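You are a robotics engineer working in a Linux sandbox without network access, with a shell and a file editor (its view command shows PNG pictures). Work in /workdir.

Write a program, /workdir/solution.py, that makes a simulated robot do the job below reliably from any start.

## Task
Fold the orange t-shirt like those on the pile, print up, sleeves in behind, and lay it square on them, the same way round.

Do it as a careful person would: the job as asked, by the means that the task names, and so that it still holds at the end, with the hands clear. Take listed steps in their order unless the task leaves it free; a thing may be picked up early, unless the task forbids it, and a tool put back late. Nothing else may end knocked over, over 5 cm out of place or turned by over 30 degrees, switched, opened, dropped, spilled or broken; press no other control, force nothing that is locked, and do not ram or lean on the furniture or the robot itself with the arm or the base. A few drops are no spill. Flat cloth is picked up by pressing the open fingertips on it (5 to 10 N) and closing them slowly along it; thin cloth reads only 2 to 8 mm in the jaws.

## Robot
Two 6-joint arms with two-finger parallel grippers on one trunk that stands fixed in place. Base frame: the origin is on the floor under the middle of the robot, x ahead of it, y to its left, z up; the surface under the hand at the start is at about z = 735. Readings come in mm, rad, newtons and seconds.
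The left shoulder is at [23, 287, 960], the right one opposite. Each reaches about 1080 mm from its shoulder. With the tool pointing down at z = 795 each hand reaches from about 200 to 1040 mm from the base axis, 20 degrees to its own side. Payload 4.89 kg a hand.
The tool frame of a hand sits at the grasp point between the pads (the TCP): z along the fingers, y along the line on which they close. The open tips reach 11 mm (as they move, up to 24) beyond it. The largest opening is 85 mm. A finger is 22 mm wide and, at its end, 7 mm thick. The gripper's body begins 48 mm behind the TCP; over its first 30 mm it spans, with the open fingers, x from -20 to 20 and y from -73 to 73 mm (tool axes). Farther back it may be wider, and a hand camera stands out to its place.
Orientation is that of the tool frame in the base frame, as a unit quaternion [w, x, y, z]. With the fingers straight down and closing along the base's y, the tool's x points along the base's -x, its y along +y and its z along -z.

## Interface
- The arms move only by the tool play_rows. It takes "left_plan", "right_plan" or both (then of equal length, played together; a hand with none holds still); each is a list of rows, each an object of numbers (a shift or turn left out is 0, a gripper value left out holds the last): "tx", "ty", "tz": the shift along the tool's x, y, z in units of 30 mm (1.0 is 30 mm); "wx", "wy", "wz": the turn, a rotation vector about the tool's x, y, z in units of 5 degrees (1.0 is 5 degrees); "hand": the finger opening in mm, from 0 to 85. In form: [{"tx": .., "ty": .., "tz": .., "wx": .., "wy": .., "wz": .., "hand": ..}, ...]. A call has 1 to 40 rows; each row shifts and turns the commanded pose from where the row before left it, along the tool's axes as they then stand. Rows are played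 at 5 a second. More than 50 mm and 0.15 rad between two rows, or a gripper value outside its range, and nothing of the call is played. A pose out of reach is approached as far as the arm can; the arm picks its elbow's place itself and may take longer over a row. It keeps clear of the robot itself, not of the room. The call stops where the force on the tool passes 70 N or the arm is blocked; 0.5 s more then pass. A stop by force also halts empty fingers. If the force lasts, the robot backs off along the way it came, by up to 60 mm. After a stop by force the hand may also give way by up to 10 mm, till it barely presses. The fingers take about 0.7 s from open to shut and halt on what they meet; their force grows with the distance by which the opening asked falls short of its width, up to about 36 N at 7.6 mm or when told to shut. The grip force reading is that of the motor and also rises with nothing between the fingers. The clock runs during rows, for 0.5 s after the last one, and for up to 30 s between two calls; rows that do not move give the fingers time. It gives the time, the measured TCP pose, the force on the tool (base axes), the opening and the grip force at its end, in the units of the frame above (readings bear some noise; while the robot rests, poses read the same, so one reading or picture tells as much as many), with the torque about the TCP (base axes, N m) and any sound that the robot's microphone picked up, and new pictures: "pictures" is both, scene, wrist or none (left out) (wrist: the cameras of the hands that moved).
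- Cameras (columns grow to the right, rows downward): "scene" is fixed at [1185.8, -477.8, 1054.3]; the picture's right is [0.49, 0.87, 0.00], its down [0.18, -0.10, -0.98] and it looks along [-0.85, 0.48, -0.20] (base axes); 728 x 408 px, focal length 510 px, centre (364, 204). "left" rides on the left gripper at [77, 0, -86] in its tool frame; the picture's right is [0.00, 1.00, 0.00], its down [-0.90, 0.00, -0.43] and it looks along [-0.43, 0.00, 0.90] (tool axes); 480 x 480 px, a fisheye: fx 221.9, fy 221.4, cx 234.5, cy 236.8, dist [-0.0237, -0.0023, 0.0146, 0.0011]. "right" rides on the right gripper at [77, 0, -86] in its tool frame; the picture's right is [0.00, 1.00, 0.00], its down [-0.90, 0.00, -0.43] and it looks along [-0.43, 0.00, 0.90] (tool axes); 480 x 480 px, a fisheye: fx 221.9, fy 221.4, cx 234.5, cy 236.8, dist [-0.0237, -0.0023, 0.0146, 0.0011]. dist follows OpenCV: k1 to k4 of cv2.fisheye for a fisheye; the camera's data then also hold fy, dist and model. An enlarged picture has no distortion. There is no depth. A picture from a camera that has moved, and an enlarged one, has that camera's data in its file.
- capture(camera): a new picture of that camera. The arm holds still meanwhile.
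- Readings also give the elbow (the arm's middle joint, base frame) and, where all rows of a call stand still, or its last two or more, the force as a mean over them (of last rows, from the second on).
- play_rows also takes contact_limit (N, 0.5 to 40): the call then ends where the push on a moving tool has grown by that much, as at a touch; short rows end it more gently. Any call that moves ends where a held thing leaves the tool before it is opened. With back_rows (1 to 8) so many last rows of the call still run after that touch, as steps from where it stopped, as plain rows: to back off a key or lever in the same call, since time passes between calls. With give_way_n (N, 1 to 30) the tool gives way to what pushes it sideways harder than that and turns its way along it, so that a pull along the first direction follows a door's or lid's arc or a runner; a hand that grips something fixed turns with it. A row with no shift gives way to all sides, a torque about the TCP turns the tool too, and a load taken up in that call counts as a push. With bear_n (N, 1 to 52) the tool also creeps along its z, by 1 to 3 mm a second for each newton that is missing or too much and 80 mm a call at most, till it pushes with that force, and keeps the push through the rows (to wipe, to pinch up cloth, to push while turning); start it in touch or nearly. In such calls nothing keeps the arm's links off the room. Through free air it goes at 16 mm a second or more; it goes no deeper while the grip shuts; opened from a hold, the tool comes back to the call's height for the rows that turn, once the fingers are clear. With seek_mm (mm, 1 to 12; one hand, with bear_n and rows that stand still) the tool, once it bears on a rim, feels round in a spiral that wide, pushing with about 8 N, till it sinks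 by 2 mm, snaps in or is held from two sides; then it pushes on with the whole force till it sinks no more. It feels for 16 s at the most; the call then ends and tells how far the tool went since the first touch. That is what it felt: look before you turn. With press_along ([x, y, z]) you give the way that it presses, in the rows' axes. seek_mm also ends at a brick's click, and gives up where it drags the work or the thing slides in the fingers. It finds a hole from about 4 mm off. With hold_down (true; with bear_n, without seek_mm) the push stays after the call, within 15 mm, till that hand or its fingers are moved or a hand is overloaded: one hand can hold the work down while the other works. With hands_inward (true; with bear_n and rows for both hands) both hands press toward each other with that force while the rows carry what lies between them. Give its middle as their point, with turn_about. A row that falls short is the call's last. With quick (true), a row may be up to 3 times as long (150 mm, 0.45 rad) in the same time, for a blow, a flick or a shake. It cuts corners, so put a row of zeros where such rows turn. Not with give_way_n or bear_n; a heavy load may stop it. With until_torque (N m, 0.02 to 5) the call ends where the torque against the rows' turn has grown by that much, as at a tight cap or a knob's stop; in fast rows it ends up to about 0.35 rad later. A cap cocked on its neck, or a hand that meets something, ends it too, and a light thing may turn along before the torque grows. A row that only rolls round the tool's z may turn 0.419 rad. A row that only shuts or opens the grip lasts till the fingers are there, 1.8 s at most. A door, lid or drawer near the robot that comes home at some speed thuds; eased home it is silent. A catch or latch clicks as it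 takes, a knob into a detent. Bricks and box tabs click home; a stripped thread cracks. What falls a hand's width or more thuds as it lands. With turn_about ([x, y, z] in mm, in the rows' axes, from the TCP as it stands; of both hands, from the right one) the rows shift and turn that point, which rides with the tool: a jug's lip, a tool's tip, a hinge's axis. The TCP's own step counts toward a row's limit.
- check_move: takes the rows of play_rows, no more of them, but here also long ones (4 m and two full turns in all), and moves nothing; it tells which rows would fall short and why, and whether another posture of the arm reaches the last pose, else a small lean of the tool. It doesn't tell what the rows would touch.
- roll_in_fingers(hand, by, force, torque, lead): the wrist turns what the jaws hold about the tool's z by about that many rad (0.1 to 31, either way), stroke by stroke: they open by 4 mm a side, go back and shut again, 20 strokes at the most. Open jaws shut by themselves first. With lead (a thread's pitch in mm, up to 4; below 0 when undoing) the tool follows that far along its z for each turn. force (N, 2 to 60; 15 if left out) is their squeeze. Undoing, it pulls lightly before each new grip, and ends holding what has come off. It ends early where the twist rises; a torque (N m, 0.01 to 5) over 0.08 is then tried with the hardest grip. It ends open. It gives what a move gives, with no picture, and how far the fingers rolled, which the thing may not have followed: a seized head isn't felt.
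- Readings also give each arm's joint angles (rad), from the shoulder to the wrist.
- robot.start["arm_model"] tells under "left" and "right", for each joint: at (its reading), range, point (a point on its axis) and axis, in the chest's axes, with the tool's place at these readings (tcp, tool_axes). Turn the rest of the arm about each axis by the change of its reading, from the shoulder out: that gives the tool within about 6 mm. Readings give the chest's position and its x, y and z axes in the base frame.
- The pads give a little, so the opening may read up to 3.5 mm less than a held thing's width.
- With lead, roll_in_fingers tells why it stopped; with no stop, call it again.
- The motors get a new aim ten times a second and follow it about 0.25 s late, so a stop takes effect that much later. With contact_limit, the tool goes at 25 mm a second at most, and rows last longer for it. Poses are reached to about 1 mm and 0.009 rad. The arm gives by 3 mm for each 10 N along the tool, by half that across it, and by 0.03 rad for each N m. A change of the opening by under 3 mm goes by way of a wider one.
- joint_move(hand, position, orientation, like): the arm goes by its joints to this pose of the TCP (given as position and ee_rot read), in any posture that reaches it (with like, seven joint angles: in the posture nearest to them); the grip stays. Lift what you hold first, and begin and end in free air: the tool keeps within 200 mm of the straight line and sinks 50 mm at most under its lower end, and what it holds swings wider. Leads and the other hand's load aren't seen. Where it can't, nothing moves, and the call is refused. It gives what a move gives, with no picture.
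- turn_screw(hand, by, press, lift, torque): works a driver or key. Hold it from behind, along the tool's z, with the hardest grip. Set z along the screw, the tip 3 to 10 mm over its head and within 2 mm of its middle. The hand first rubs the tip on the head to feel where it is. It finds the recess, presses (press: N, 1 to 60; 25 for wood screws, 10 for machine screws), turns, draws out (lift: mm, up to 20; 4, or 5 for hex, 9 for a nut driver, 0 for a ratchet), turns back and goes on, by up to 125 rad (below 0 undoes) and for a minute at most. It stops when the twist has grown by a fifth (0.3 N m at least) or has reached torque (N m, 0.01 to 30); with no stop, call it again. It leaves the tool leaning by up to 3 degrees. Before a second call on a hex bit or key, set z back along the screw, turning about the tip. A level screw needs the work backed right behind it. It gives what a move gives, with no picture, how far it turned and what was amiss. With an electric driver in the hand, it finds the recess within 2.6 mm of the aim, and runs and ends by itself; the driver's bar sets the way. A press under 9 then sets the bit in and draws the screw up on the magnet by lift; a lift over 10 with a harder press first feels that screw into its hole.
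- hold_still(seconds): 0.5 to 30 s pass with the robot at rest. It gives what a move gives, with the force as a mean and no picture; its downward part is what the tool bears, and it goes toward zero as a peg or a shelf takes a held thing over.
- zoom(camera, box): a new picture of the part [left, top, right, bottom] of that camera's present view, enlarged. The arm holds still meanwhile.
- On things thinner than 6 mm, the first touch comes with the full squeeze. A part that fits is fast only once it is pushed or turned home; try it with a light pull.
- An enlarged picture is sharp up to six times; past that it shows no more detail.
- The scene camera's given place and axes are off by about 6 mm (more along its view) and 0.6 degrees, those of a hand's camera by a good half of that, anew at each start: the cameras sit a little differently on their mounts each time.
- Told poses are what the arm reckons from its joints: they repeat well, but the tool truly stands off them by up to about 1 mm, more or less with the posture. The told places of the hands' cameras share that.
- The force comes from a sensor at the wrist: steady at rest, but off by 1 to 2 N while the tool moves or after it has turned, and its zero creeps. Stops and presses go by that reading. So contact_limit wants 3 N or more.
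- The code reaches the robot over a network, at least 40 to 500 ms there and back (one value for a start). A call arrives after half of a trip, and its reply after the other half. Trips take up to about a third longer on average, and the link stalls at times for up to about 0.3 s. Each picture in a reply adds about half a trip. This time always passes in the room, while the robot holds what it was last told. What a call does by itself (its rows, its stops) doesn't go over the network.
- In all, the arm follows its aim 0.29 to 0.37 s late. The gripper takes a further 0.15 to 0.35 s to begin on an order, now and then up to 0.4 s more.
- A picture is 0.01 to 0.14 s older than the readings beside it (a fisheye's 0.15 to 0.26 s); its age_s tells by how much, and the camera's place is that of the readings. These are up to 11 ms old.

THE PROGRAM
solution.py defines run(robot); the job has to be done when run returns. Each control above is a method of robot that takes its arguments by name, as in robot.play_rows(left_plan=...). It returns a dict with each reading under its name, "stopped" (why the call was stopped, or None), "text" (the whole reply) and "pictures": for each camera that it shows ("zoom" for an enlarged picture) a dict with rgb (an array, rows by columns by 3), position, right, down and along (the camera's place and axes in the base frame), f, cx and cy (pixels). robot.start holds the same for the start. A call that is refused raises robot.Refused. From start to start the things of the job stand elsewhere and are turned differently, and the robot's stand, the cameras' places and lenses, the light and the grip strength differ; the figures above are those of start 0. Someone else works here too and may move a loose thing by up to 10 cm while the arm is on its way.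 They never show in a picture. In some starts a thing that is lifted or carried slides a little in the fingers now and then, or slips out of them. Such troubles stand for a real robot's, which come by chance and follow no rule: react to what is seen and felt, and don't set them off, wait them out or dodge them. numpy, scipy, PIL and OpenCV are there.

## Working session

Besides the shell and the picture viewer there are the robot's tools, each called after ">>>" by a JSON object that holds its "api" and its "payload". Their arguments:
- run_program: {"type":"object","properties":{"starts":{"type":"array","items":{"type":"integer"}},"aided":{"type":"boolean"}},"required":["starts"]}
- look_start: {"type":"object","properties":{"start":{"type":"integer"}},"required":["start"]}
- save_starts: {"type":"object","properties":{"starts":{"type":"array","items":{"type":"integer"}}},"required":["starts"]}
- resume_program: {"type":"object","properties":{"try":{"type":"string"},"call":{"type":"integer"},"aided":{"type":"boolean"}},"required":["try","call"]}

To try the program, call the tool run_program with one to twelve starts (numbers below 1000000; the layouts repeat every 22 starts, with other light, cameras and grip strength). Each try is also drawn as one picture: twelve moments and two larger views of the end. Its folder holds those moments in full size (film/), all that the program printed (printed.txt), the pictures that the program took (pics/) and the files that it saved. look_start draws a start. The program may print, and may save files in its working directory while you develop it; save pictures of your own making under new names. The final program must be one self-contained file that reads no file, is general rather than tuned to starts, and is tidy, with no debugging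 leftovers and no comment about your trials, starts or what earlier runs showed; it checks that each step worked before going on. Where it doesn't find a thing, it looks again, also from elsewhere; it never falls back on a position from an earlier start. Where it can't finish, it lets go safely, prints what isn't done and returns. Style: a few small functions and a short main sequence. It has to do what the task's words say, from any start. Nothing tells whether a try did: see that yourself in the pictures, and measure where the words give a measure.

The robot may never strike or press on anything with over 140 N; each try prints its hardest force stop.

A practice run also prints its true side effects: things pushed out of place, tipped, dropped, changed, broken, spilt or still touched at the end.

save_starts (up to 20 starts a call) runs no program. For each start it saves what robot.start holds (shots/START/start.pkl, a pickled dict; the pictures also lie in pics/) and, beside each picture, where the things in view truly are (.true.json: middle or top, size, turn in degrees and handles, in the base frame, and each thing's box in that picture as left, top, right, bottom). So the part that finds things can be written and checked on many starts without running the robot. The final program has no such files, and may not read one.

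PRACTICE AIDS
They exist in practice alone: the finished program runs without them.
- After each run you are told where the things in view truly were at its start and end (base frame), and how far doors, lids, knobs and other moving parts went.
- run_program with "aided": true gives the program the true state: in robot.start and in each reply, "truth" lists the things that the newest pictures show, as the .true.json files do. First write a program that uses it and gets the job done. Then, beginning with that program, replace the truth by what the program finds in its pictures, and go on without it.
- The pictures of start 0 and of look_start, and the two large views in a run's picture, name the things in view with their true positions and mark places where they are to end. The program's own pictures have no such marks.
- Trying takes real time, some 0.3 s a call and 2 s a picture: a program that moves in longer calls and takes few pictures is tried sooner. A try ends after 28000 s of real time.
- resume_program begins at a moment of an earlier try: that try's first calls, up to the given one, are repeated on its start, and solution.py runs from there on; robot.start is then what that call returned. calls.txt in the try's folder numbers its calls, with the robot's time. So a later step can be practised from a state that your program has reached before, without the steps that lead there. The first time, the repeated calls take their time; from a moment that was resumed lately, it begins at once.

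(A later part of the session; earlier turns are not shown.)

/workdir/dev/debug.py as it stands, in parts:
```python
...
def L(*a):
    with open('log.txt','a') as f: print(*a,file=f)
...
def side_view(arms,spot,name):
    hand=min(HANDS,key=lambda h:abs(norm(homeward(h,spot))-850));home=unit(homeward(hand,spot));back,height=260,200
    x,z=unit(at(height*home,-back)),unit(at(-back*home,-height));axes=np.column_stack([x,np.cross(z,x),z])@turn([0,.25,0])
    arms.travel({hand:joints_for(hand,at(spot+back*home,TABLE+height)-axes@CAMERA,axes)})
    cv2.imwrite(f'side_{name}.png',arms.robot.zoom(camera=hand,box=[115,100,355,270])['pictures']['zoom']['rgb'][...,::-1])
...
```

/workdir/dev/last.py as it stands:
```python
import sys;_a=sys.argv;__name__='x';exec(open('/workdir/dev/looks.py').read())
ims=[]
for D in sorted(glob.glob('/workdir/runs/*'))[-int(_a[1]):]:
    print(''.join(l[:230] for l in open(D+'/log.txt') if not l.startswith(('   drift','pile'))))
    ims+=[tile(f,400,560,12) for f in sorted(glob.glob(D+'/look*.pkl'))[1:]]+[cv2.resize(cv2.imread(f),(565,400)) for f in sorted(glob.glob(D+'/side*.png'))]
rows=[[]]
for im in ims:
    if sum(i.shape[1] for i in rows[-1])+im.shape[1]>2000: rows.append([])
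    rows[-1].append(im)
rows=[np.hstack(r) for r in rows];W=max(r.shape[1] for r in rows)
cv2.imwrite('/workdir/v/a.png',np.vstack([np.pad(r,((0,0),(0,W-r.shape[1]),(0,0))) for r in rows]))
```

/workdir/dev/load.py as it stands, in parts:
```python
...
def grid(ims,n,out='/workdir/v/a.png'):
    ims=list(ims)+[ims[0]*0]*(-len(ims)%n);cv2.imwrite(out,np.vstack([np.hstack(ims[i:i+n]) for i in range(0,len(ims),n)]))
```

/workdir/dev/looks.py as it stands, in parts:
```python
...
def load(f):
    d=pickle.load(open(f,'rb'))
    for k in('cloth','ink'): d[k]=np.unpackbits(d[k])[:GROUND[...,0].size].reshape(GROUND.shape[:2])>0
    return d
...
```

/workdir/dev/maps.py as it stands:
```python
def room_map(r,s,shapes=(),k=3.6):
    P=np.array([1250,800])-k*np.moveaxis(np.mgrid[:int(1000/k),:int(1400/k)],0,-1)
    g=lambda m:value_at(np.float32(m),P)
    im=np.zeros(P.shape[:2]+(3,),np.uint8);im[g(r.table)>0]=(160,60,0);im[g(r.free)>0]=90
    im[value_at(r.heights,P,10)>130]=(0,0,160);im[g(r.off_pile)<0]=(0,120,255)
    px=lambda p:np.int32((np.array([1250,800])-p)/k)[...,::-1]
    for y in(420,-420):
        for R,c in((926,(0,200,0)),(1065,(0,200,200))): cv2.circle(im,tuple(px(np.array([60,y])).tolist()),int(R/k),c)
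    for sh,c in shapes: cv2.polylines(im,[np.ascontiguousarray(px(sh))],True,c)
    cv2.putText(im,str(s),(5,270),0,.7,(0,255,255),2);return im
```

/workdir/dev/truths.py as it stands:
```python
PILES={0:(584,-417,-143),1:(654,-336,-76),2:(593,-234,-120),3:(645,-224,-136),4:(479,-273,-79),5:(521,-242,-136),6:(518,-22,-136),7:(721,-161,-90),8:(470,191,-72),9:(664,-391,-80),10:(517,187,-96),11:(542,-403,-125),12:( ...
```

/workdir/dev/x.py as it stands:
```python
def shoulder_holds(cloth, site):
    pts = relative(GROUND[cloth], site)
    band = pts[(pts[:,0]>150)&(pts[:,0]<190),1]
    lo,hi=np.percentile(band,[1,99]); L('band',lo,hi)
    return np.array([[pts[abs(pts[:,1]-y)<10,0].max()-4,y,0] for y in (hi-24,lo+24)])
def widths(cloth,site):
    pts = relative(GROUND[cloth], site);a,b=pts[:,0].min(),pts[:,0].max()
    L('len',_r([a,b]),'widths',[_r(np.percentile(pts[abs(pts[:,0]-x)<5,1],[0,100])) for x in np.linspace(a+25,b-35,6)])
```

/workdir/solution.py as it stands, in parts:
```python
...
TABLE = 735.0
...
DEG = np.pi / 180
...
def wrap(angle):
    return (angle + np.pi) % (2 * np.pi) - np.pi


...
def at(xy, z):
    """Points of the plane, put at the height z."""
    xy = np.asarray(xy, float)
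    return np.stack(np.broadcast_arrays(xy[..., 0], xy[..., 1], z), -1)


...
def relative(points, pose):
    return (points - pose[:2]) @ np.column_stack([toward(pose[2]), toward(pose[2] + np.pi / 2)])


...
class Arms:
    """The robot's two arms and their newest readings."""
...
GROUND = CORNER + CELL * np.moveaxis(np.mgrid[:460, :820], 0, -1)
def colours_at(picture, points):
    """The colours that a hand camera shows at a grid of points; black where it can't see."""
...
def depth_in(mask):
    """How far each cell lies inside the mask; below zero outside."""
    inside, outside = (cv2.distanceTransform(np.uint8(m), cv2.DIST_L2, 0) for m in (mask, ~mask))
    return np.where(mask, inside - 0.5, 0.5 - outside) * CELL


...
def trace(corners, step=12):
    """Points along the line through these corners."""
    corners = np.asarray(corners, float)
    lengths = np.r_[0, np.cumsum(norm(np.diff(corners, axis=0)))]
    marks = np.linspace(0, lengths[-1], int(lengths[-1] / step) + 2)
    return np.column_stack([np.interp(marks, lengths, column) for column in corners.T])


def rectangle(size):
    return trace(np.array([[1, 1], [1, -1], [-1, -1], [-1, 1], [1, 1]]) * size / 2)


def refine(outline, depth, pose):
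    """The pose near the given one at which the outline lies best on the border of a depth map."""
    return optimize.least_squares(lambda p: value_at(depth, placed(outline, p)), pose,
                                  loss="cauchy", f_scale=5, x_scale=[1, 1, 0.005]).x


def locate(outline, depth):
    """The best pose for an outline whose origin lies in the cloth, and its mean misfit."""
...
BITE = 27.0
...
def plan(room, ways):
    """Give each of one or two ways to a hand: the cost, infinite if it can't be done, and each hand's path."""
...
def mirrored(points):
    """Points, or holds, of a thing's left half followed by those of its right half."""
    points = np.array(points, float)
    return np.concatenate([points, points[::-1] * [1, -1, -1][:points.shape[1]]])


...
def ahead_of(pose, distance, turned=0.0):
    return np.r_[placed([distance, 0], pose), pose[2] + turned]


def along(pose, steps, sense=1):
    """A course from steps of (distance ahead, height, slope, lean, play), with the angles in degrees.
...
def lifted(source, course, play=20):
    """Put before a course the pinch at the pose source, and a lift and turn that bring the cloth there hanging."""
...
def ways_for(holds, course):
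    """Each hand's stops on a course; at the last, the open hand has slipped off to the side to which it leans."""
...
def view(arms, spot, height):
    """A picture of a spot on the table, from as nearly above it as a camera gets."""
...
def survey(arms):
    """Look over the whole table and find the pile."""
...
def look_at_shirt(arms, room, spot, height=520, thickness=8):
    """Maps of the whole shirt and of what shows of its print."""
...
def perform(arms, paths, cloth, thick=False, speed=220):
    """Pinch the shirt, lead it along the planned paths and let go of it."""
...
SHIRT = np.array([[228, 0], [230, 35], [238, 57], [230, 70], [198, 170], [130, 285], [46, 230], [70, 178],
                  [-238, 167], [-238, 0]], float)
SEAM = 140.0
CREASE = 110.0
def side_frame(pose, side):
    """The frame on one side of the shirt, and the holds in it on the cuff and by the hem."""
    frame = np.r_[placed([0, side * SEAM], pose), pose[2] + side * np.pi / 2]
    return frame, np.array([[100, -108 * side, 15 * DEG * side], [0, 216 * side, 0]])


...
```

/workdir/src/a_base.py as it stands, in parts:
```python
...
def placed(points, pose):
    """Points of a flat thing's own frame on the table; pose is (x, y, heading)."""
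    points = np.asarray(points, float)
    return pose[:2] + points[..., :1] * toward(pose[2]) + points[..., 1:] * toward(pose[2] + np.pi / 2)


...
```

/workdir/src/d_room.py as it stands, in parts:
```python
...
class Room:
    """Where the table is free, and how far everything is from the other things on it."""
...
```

```bash
cd /workdir; cat dev/load.py /tmp/t.py; ls runs
```

```text
import pickle,glob,time,sys
for _f in sorted(glob.glob('/workdir/src/*.py')): exec(compile(open(_f).read(),_f,'exec'))
exec(open('/workdir/dev/truths.py').read())
def views(s): return pickle.load(open(glob.glob(f'/workdir/runs/02[12]_start{s}/views.pkl')[0],'rb'))
def true_pile(s):
    T=np.array(PILES[s%22],float);T[2]=(T[2]+90)*DEG;return T
def grid(ims,n,out='/workdir/v/a.png'):
    ims=list(ims)+[ims[0]*0]*(-len(ims)%n);cv2.imwrite(out,np.vstack([np.hstack(ims[i:i+n]) for i in range(0,len(ims),n)]))
exec(open('/workdir/dev/load.py').read())
ims=[];rooms={}
for s in range(22):
    V,W=views(s);t0=time.time();r=Room(V);t1=time.time()
    c=GROUND[r.cloth].mean(0)
    p=min(V,key=lambda p:norm(np.array(p['position'][:2])-c))
    cl,ink=cloth_in(p,34);cl&=depth_in(r.cloth)>-40
    pose,m=find_pile(cl,ink);T=true_pile(s);o=''
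    if W:
        cl,ink=cloth_in(W[0],34);p2,m2=find_pile(cl&(norm(GROUND-T[:2])<300),ink);o=f'{relative(p2[:2],T).round()} {wrap(p2[2]-T[2])/DEG:.1f} {m2:.1f}'
    print(s,f'{t1-t0:.1f}s',relative(pose[:2],T).round(),f'{wrap(pose[2]-T[2])/DEG:.1f} {m:.1f} |',o)
    r.set_pile(p2 if W else pose);rooms[s]=r.__dict__
    H=cv2.resize(r.heights,None,fx=4,fy=4,interpolation=0)
    im=cv2.applyColorMap(np.uint8(H/400*255),cv2.COLORMAP_JET);im[(H==0)]=0;im[(r.free>0)&(H==0)]=90;im[r.cloth]=(0,120,255);im[abs(r.off_pile)<3]=255
    im=cv2.resize(im[::-1,::-1],None,fx=.4,fy=.4,interpolation=cv2.INTER_AREA);cv2.putText(im,str(s),(5,170),0,.7,(0,255,255),2);ims.append(im)
grid(ims,5);pickle.dump(rooms,open('/tmp/rooms.pkl','wb'))
003_start4
004_start1
004_start20
004_start23
004_start4
005_start0
005_start1
005_start12
005_start15
005_start2
005_start20
005_start23
005_start4
005_start5
005_start7
005_start8
005_start9
006_start1
006_start2
006_start20
006_start4
006_start7
008_start20
008_start26
008_start4
008_start42
008_start48
008_start64
008_start70
008_start86
008_start92
009_start42
010_start42
011_start42
012_start42
013_start42
014_start42
015_start42
016_start42
017_start42
018_start42
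019_start42
020_start42
021_start0
021_start1
021_start10
021_start2
021_start3
021_start4
021_start5
021_start6
021_start7
021_start8
021_start9
022_start11
022_start12
022_start13
022_start14
022_start15
022_start16
022_start17
022_start18
022_start19
022_start20
022_start21
023_start42
024_start0
024_start1
024_start10
024_start12
024_start15
024_start20
024_start21
024_start3
024_start4
024_start6
024_start7
024_start8
025_start6
026_start42
027_start42
028_start42
029_start42
```

View /workdir/start0/pics/000_scene.png

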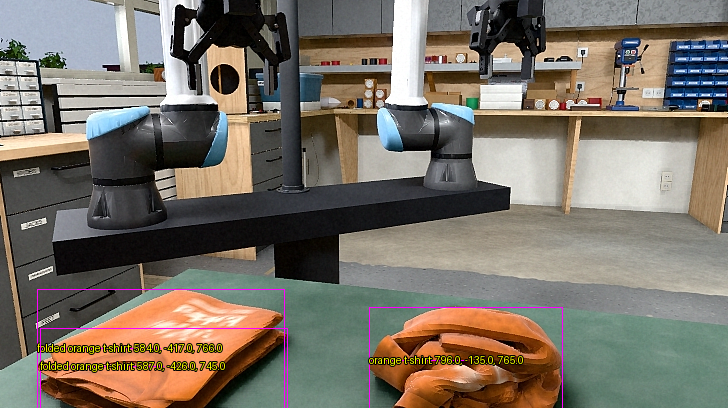

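```bash
cd /workdir && ls /tmp/rooms.pkl && cp /tmp/rooms.pkl dev/rooms.pkl && cat > /tmp/m.py <<'E'
exec(open('/workdir/dev/load.py').read());exec(open('/workdir/dev/maps.py').read())
R=pickle.load(open('/workdir/dev/rooms.pkl','rb'));ims=[]
for s in range(22):
    r=Room.__new__(Room);r.__dict__=R[s]
    ims.append(room_map(r,s,[(placed([[0,0],[113,0],[90,30],[90,-30],[113,0]],r.pile),(255,255,255))]))
grid(ims,5)
E
python3 /tmp/m.py
```

```text
/tmp/rooms.pkl
```

View /workdir/v/a.png

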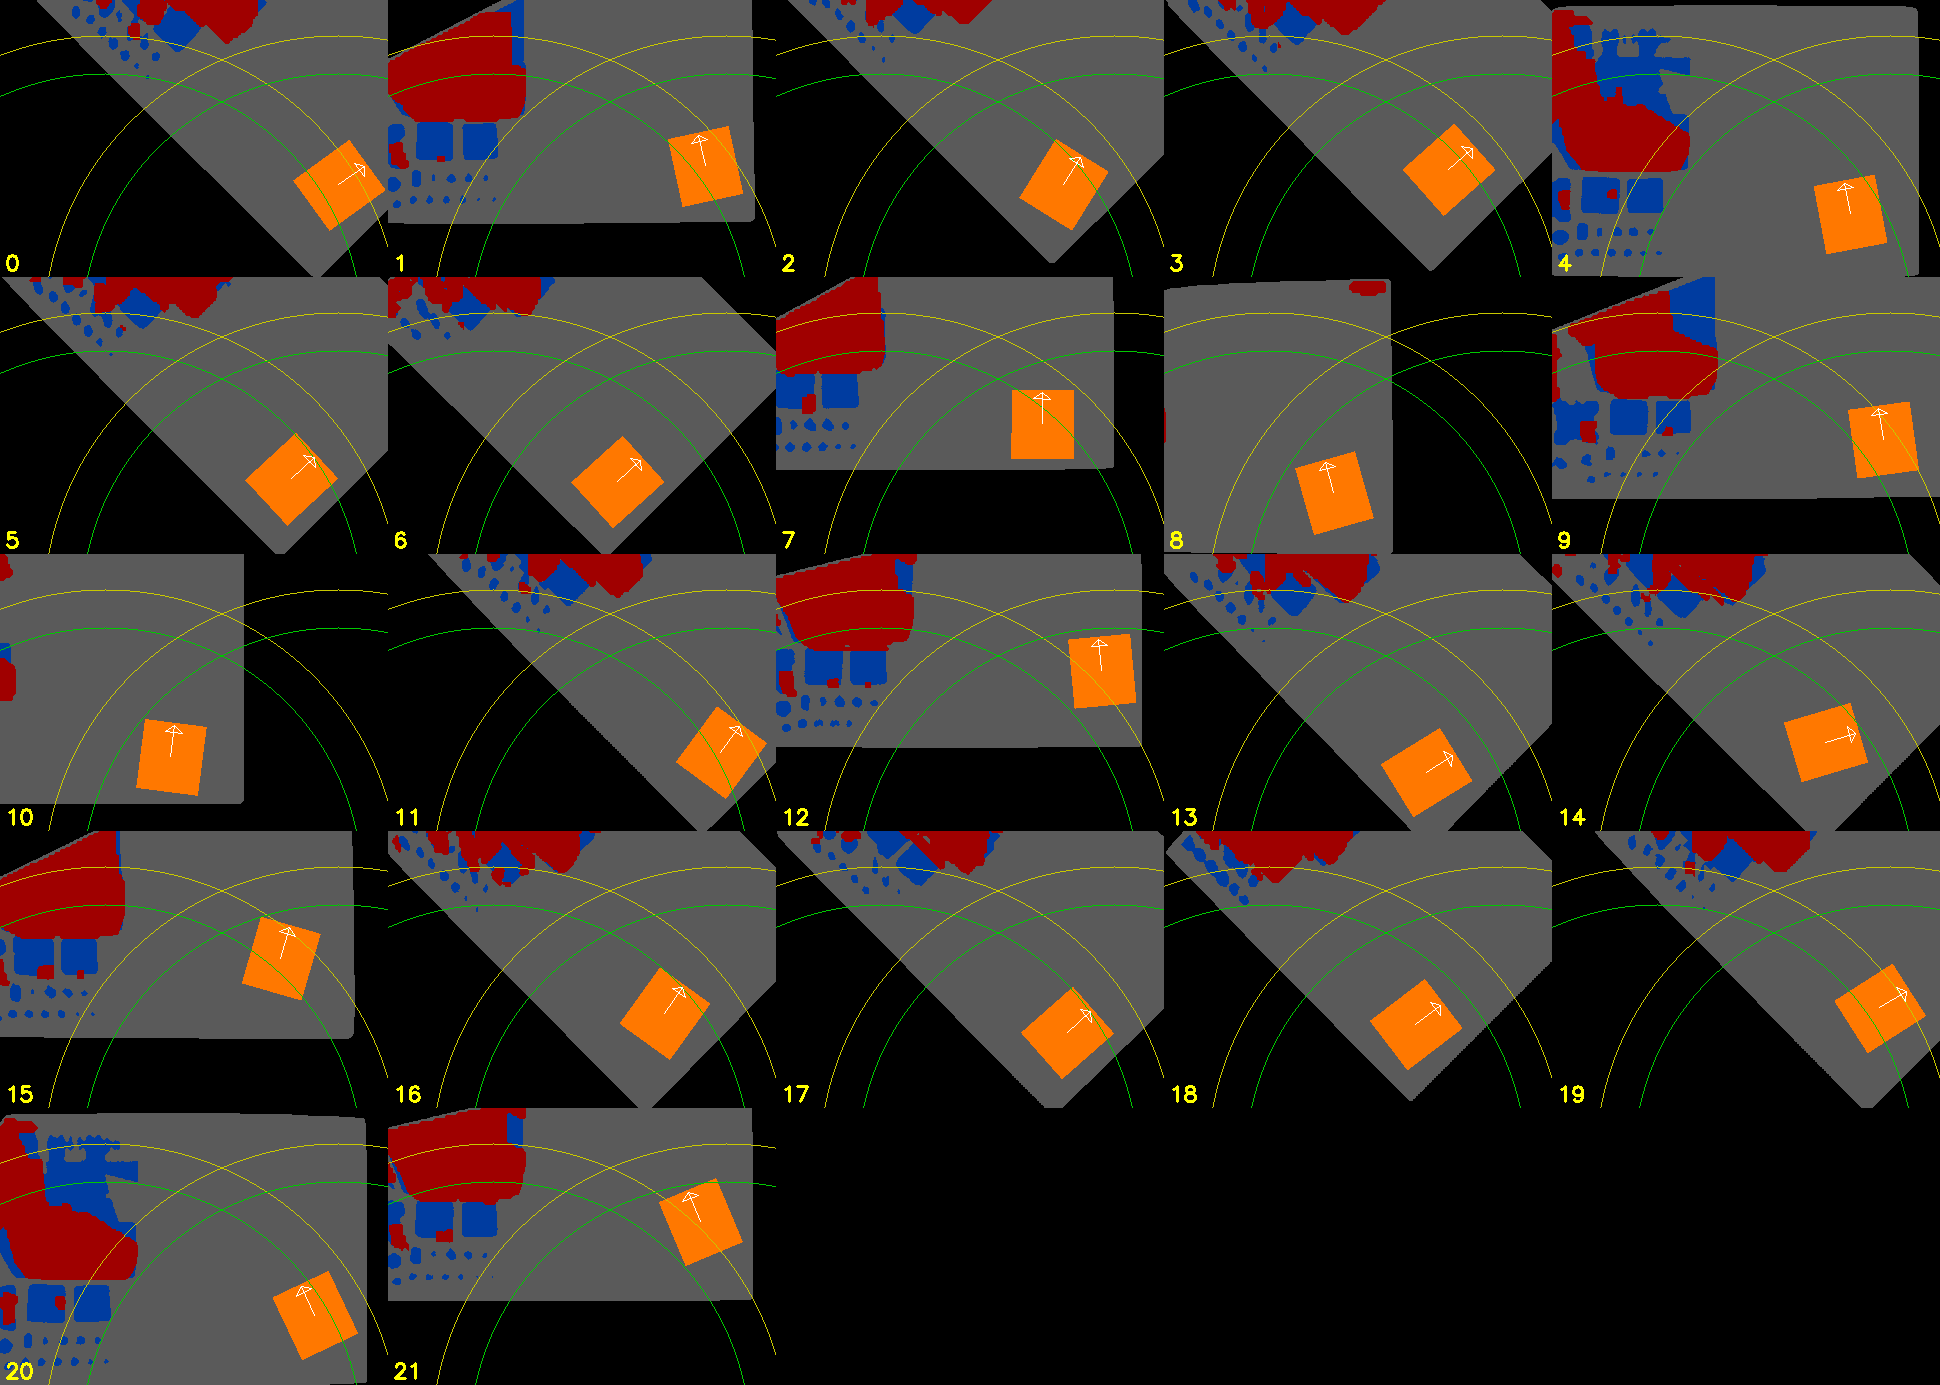

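```bash
cd /workdir && cat dev/s3.py; for r in 018 020; do ls runs/${r}_start42 | head -20; tail -n 22 runs/${r}_start42/solution.py 2>/dev/null| cut -c1-220; cat runs/${r}_start42/log.txt | cut -c1-200 | tail -n 8; done; which gcc cc clang
```

```text
def sample(c,P):
    u,v,th=project(c,P);return cv2.remap(c['rgb'],u.astype('f4'),v.astype('f4'),cv2.INTER_LINEAR)
def edge_offset(c,p,n,z=738,span=32):
    t=np.cross(UP,n);S,T=np.meshgrid(np.arange(-span,span+.1,.5),np.arange(-10,10.1,1))
    m=orange(sample(c,np.r_[p[:2],z]+S[...,None]*n+T[...,None]*t)).mean(0)>.5
    k=np.flatnonzero(m[:-1]&~m[1:])
    return None if not len(k) else S[0,k[np.argmin(abs(S[0,k]))]]
def epinch(b,G,opening=36,inside=13,force=7,lift=90,h0=1,look=True,follow=14):
    """G: hand -> (edge point, outward normal, R)"""
    b.move(**{h:[tcp(p,lift,R),tcp(p,h0+45,R)] for h,(p,n,R) in G.items()},grip=70 if look else opening,speed=240,turn=42,pictures='wrist');b.log('near')
    Q={}
    for h,(p,n,R) in G.items():
        p=np.r_[p[:2],0];e=edge_offset(b.last['pictures'][h],p,n,737+h0) if look else 0;L('edge',h,e)
        Q[h]=(p+n*((e or 0)-inside),R)
    b.move(**{h:tcp(p,h0+16,R) for h,(p,R) in Q.items()},grip=opening,n=3)
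    f0={h:b.last[h+'_ft_force'][2] for h in G};H={h:h0-1 for h in G}
    for i in range(8):
        b.move(**{h:tcp(p,H[h],R) for h,(p,R) in Q.items()},speed=40)
        f={h:b.last[h+'_ft_force'][2]-f0[h] for h in G};L(f,[b.pose(h)[0][2] for h in G])
        if all(abs(v-force)<3 for v in f.values()): break
        H={h:(b.pose(h)[0]+24*Q[h][1][:,2])[2]-TABLE-force*.3-(2 if f[h]<1.5 else 0) for h in G}
    rows={}
    for h,(p,n,R) in G.items():
        t=R.T@(-n*follow)/30/5;rows[h]=[dict(tx=t[0],ty=t[1],tz=t[2],hand=opening*(4-i)/5) for i in range(5)]+[dict(tx=0)]
        Q[h]=(Q[h][0]-n*follow,R)
    b.play(rows,pictures='wrist');b.log('pinched')
    return Q
def over(b,name,x=560,y=20):
    b.move(**{h:[(b.pose(h)[0]*[1,1,0]+[0,0,max(900,b.pose(h)[0][2])],None),([x,y+SIDE[h]*130,1150],grip_frame(180,0))] for h in HANDS},speed=240,turn=42)
    b.hand(HANDS,85,pictures='both');b.log('over');snap(b,name)
def fold(b,G,line_p,line_n,height=.85,end_h=22,short=0,steps=8,speed=200,lean=40):
    W={};ax=np.cross(line_n,UP)
    for h,(p,R) in G.items():
        r=(p[:2]-line_p)@line_n[:2];c=p-line_n*r
        W[h]=[tcp(c+line_n*(r*np.cos(a)+short*a/np.pi),max(r*height*np.sin(a)+end_h*a/np.pi,4),Rot.from_rotvec(ax*np.radians(lean)*a/np.pi).as_matrix()@R) for a in np.linspace(0,np.pi,steps+1)[1:]]
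    b.move(**W,speed=speed,pictures='both');b.log('folded')
    b.hand(list(G),34,pictures='wrist')
    b.move(**{h:[(b.pose(h)[0]-line_n*20-b.pose(h)[1][:,2]*25,None),(b.pose(h)[0]-line_n*30+UP*90,G[h][1])] for h in G},pictures='wrist')
calls.txt
film
film.png
log.txt
o_half_left.png
o_half_right.png
pics
printed.txt
solution.py
    b.play(rows,pictures='wrist');b.log('pinched')
    return Q
def over(b,name,x=560,y=20):
    b.move(**{h:[(b.pose(h)[0]*[1,1,0]+[0,0,max(900,b.pose(h)[0][2])],None),([x,y+SIDE[h]*130,1150],grip_frame(180,0))] for h in HANDS},speed=240,turn=42)
    b.hand(HANDS,85,pictures='both');b.log('over');snap(b,name)
def fold(b,G,line_p,line_n,height=.85,end_h=22,short=0,steps=8,speed=200,lean=40):
    W={};ax=np.cross(line_n,UP)
    for h,(p,R) in G.items():
        r=(p[:2]-line_p)@line_n[:2];c=p-line_n*r
        W[h]=[tcp(c+line_n*(r*np.cos(a)+short*a/np.pi),max(r*height*np.sin(a)+end_h*a/np.pi,4),Rot.from_rotvec(ax*np.radians(lean)*a/np.pi).as_matrix()@R) for a in np.linspace(0,np.pi,steps+1)[1:]]
    b.move(**W,speed=speed,pictures='both');b.log('folded')
    b.hand(list(G),34,pictures='wrist')
    b.move(**{h:[(b.pose(h)[0]-line_n*20-b.pose(h)[1][:,2]*25,None),(b.pose(h)[0]-line_n*30+UP*90,G[h][1])] for h in G},pictures='wrist')
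def lean(n,deg): return Rot.from_rotvec(np.cross(UP,n)*np.radians(deg)).as_matrix()
def run(robot):
    b=Bot(robot)
    b.move(left=[([700,200,1000],None),([470,150,950],grip_frame(90,25))],right=[([450,-120,1000],None),([450,-120,950],grip_frame(-90,25))],speed=240,turn=42)
    n=dirv(180)
    G=epinch(b,{'left':((424,86),n,lean(n,7)@grip_frame(90,25)),'right':((424,-40),n,lean(n,7)@grip_frame(-90,25))},h0=6,opening=44,inside=15,follow=18)
    if min(b.last[h+'_width'] for h in HANDS)<.3: return
    fold(b,G,np.array([648,0]),n,lean=25,end_h=34,short=0)
    over(b,'half',820)
[folded] t=150.2 real=45 stop=None
    left [852.3, 94.8, 783.2] F [-0.6, 0.0, -2.2] w 4.4 g 24.0 q [0.101, 1.229, 0.0, 0.56, 1.517, 1.103, -1.466]
    right [845.4, -51.1, 784.3] F [-2.5, 1.2, 6.2] w 4.0 g 23.9 q [0.154, 1.244, 0.0, 0.529, 1.534, 1.096, -1.403]
    T [[861, -5, 778], [854, 52, 783], [767, -15, 752], [782, 64, 750], [893, 17, 737]] 0.25 783.0
[over] t=158.9 real=69 stop=None
    left [818.3, 149.4, 1149.6] F [-0.3, -0.4, -0.6] w 85.2 g 0.2 q [0.176, 0.99, 0.0, 0.051, 1.042, 1.574, 0.182]
    right [818.9, -108.7, 1139.0] F [-0.2, 0.3, 0.2] w 85.2 g 0.1 q [0.223, 0.99, 0.0, 0.091, 1.114, 1.564, 0.159]
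    T [[874, 1, 739], [887, 53, 747], [767, -15, 752], [782, 64, 751], [893, 17, 737]] 0.25 777.0
calls.txt
film
film.png
log.txt
o_pile_right.png
pics
printed.txt
solution.py
        t=R.T@(-n*follow)/30/5;rows[h]=[dict(tx=t[0],ty=t[1],tz=t[2],hand=opening*(4-i)/5) for i in range(5)]+[dict(tx=0)]
        Q[h]=(Q[h][0]-n*follow,R)
    b.play(rows,pictures='wrist');b.log('pinched')
    return Q
def over(b,name,x=560,y=20):
    b.move(**{h:[(b.pose(h)[0]*[1,1,0]+[0,0,max(900,b.pose(h)[0][2])],None),([x,y+SIDE[h]*130,1150],grip_frame(180,0))] for h in HANDS},speed=240,turn=42)
    b.hand(HANDS,85,pictures='both');b.log('over');snap(b,name)
def fold(b,G,line_p,line_n,height=.85,end_h=22,short=0,steps=8,speed=200,lean=40):
    W={};ax=np.cross(line_n,UP)
    for h,(p,R) in G.items():
        r=(p[:2]-line_p)@line_n[:2];c=p-line_n*r
        W[h]=[tcp(c+line_n*(r*np.cos(a)+short*a/np.pi),max(r*height*np.sin(a)+end_h*a/np.pi,4),Rot.from_rotvec(ax*np.radians(lean)*a/np.pi).as_matrix()@R) for a in np.linspace(0,np.pi,steps+1)[1:]]
    b.move(**W,speed=speed,pictures='both');b.log('folded')
    b.hand(list(G),34,pictures='wrist')
    b.move(**{h:[(b.pose(h)[0]-line_n*20-b.pose(h)[1][:,2]*25,None),(b.pose(h)[0]-line_n*30+UP*90,G[h][1])] for h in G},pictures='wrist')
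def lean(n,deg): return Rot.from_rotvec(np.cross(UP,n)*np.radians(deg)).as_matrix()
def run(robot):
    b=Bot(robot);h='right'
    c=dirv(27);C=np.array([504,-329,0]);R=grip_frame(117);Lh=222
    b.move(right=[tcp(C-c*80,41+55,lean(-c,10)@R),tcp(C-c*100,41+20,lean(-c,10)@R)],pictures='both',speed=150);b.log('down')
    b.hand([h],40,pictures='wrist');p,R1=b.pose(h)
    b.move(right=[(p-c*25+UP*15,R),(p-c*30+UP*70,R),([600,-300,1000],DOWN)],pictures='both',speed=240,turn=42);b.log('end');snap(b,'pile',['right'],(300,720,-550,-100),790,.8)
[down] t=182.9 real=19 stop=None
    left [520.9, 329.8, 1050.7] F [2.3, -0.8, -3.9] w 85.2 g 0.0 q [-0.607, 0.093, 0.0, 1.951, 1.019, 0.576, -2.672]
    right [410.5, -375.8, 820.1] F [3.3, -0.4, -4.4] w 4.4 g 24.0 q [-0.361, -0.033, 0.0, 2.644, 2.73, 1.44, 0.749]
    T [[545, -293, 778], [577, -324, 786], [476, -287, 792], [536, -358, 799], [601, -270, 778]] 0.22 834.0
[end] t=187.7 real=49 stop=None
    left [521.0, 329.9, 1050.6] F [2.4, -1.2, -4.1] w 85.2 g 0.1 q [-0.607, 0.093, 0.0, 1.951, 1.019, 0.576, -2.672]
    right [600.5, -298.3, 1000.5] F [0.3, 0.6, -0.1] w 40.4 g 0.1 q [-0.021, 0.166, 0.0, 1.759, 1.925, 1.576, -0.024]
    T [[546, -293, 778], [578, -324, 785], [476, -287, 792], [537, -358, 800], [601, -270, 778]] 0.24 834.0which: no gcc in (/usr/local/sbin:/usr/local/bin:/usr/sbin:/usr/bin:/sbin:/bin)
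which: no cc in (/usr/local/sbin:/usr/local/bin:/usr/sbin:/usr/bin:/sbin:/bin)
which: no clang in (/usr/local/sbin:/usr/local/bin:/usr/sbin:/usr/bin:/sbin:/bin)
```

```bash
cd /workdir && cat >> dev/x.py <<'E'
def crease_frame(pose, side, c=105):
    return np.r_[placed([0, side*c], pose), pose[2]+side*np.pi/2], np.array([[0,-192*side,-90*DEG*side],[0,211*side,90*DEG*side]])
def flat(arms,room):
    cloth, ink = look_at_shirt(arms, room, np.array([660.,25]), 480, 4)
    pose, m = locate(trace(mirrored(SHIRT)), depth_in(cloth)); L(pose, m);pose[2]=wrap(pose[2]);return cloth,pose
STRIP=np.array([[228, 0], [230, 35], [238, 57], [230, 70], [219, 105], [-238, 105], [-238, 0]], float)
def half(arms,room,cloth,pose):
    pts=relative(GROUND[cloth],pose);top=np.percentile(pts[:,0],99.7);hem=np.percentile(pts[:,0],1);r=(top-18-hem)/2-BITE
    f=ahead_of(pose,(top-18+hem)/2,np.pi)
    steps=[(r*np.cos(a),.8*r*np.sin(a)+34*a/np.pi,a/DEG,-30*a/np.pi,35 if a else 20) for a in np.linspace(0,np.pi,7)]
    k,paths=plan(room,ways_for([[0,70,0],[0,-70,0]],along(f,steps)));perform(arms,paths,cloth,True)
def deliver(arms,room,cloth,pose):
    pts=relative(GROUND[cloth],pose);top=np.percentile(pts[:,0],99.5);fold=np.percentile(pts[:,0],1);n=top-fold;y=np.percentile(pts[:,1],[2,98]).mean()
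    src=np.r_[placed([fold+BITE,y],pose),pose[2]+np.pi];f=ahead_of(room.pile,n/2,np.pi);f[2]=src[2]+wrap(f[2]-src[2]);d=n-BITE
    course=lifted(src,along(f,[(15,41+d+12,90,20,40),(35,41+d-20,80,25,40),(.6*d,41+.58*d,45,35,40),(d,41+22,0,40,40)]))
    k,paths=plan(room,ways_for([[0,70,0],[0,-70,0]],course));perform(arms,paths,cloth,True,150)
def pile_pic(arms,room):
    pic=view(arms,room.pile[:2],400);P=placed(np.moveaxis(np.mgrid[200:-200:-1,200:-200:-1],0,-1),room.pile)
    im=np.uint8(np.moveaxis(colours_at(pic,at(P,TABLE+55)),0,-1))[...,::-1].copy();cv2.rectangle(im,(93,78),(307,322),(255,255,0));cv2.imwrite('side_top.png',np.pad(im,((0,0),(82,83),(0,0))));L(_S['truth'])
    side_view(arms,room.pile[:2],'z')
E
cat > dev/e.py <<'E'
PICS='scene'
def run(robot):
    arms = Arms(robot)
    room = survey(arms)
    cloth,pose=flat(arms,room)
    site=np.array([830.,0,np.pi/2])
    src,holds=crease_frame(pose,1);f=np.r_[placed([0,-105],site),np.pi]
    course=lifted(src,along(f,[(-395,395,90,0,45),(-190,200,90,0,45),(0,16,90,-10,35)],-1))
    k,paths=plan(room,ways_for(holds,course))
    perform(arms,paths,cloth)
    cloth,_=look_at_shirt(arms, room, site[:2]-[70,0],450);widths(cloth,site)
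    pose=refine(trace(np.r_[[[219,-105],[230,-70]],SHIRT,[[-238,-105],[219,-105]]]),depth_in(cloth),site);L(pose)
    c=CREASE-SEAM;OVER=[(c-15,32,125,-15,35),(2*c+4,26,160,-30,35),(2*c,18,180,-35,30)]
    f,holds=side_frame(pose,1)
    k,paths=plan(room,ways_for(holds,along(f,[(0,0,0,0,20),(-4,18,35,0,35),(c+12,34,80,0,35)]+OVER)))
    perform(arms,paths,cloth)
    cloth,_=look_at_shirt(arms, room, site[:2],450);widths(cloth,site)
    pose=refine(trace(mirrored(STRIP)),depth_in(cloth),pose)
    half(arms,room,cloth,pose)
    cloth,_=look_at_shirt(arms, room, placed([115,0],pose),400,15);widths(cloth,pose)
    deliver(arms,room,cloth,pose)
    pile_pic(arms,room)
E
cat src/*.py dev/x.py dev/e.py dev/debug.py > solution.py
```

```text
(no output)
```

>>> {"api": "resume_program", "payload": {"try": "013_start42", "call": 36, "aided": true}}

```text
start 42: the program ran to its end; ended at 122 s after 20 calls; force stops 0; side effects: cs leaflet was pushed out of place; picture: runs/030_start42/film.png
truly, at the start (base frame, mm): orange t-shirt middle [478.0, 19.0, 765.0], its own corners (two of the hem, then the upper outer ends) [[409.0, 61.0, 737.0], [458.0, -6.0, 740.0], [441.0, -60.0, 736.0], [450.0, 120.0, 736.0]], the middle of its top edge [565.0, -33.0, 744.0], 18% lying open; leaflet middle [738.0, 530.0, 868.0], turned -90.0 degrees; folded orange t-shirt middle [504.0, -329.0, 766.0], turned -63.0 degrees; walnut front plate middle [545.0, 470.0, 745.0], turned -88.0 degrees; folded orange t-shirt middle [511.0, -320.0, 745.0], turned -65.0 degrees; copper dome tweeter middle [415.0, 450.0, 744.0], turned -90.0 degrees; felt damper middle [415.0, 510.0, 755.0], turned -90.0 degrees; birch driver board middle [545.0, 630.0, 743.0], turned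 -92.0 degrees
truly, at the end (base frame, mm): orange t-shirt middle [679.0, 25.0, 738.0], its own corners (two of the hem, then the upper outer ends) [[429.0, -124.0, 737.0], [424.0, 196.0, 737.0], [779.0, 243.0, 736.0], [806.0, -244.0, 743.0]], the middle of its top edge [895.0, 25.0, 737.0], 95% lying open
```

```bash
cd /workdir && python3 dev/last.py 1
```

```text
look0114 real=26 area=180 ink=0 ([[429, -124, 737], [424, 196, 737], [779, 243, 736], [806, -244, 743], [895, 25, 737]], 0.95, 755.0)
[656.26769191  30.04447672   6.28261554] 5.3942466
  go left t=115 cpu=3 cost=1.2 from [848, 135] yaw -0 to [935, 192, 16] yaw 90 tilts [0, 0, 15, 15, 15, 15, 15, 28, 40, 53]
  go right t=115 cpu=3 cost=0.6 from [445, 135] yaw 180 to [935, -211, 16] yaw -90 tilts [15, 15, 15, 0, 0, 0, 0, 0, 10, 10]
  ! play None ['right hand out of reach, approached as far as the arm can: row 22 (row 22: the arm would meet the other arm; short by 8.0 mm and 0.017 rad)'] [([849, 135, 1064], [0.187, 0.969, 0.0, 0.328, 1.299, 1.569, -1.384], 85  SETBACK in pinch : an arm was stopped on its way
Traceback (most recent call last):
  File "solution.py", line 800, in run
    try: _run(robot)
         ~~~~^^^^^^^
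  File "solution.py", line 727, in run
    perform(arms,paths,cloth)
    ~~~~~~~^^^^^^^^^^^^^^^^^^
  File "solution.py", line 751, in g
    try: r=f(*a,**k)
           ~^^^^^^^^
  File "solution.py", line 655, in perform
    pinch(arms, paths, cloth, thick)
    ~~~~~^^^^^^^^^^^^^^^^^^^^^^^^^^^
  File "solution.py", line 751, in g
    try: r=f(*a,**k)
           ~^^^^^^^^
  File "solution.py", line 624, in pinch
    arms.travel({hand: joints_for(hand, path.tcps[0] + 55 * UP, path.axes[0]) for hand, path in paths.items()})
    ~~~~~~~~~~~^^^^^^^^^^^^^^^^^^^^^^^^^^^^^^^^^^^^^^^^^^^^^^^^^^^^^^^^^^^^^^^^^^^^^^^^^^^^^^^^^^^^^^^^^^^^^^^^
  File "solution.py", line 224, in travel
    raise Setback("an arm was stopped on its way")
<run_path>.Setback: an arm was stopped on its way

end real=30
Traceback (most recent call last):
  File "/workdir/dev/last.py", line 10, in <module>
    rows=[np.hstack(r) for r in rows];W=max(r.shape[1] for r in rows)
          ~~~~~~~~~^^^
ValueError: need at least one array to concatenate
```

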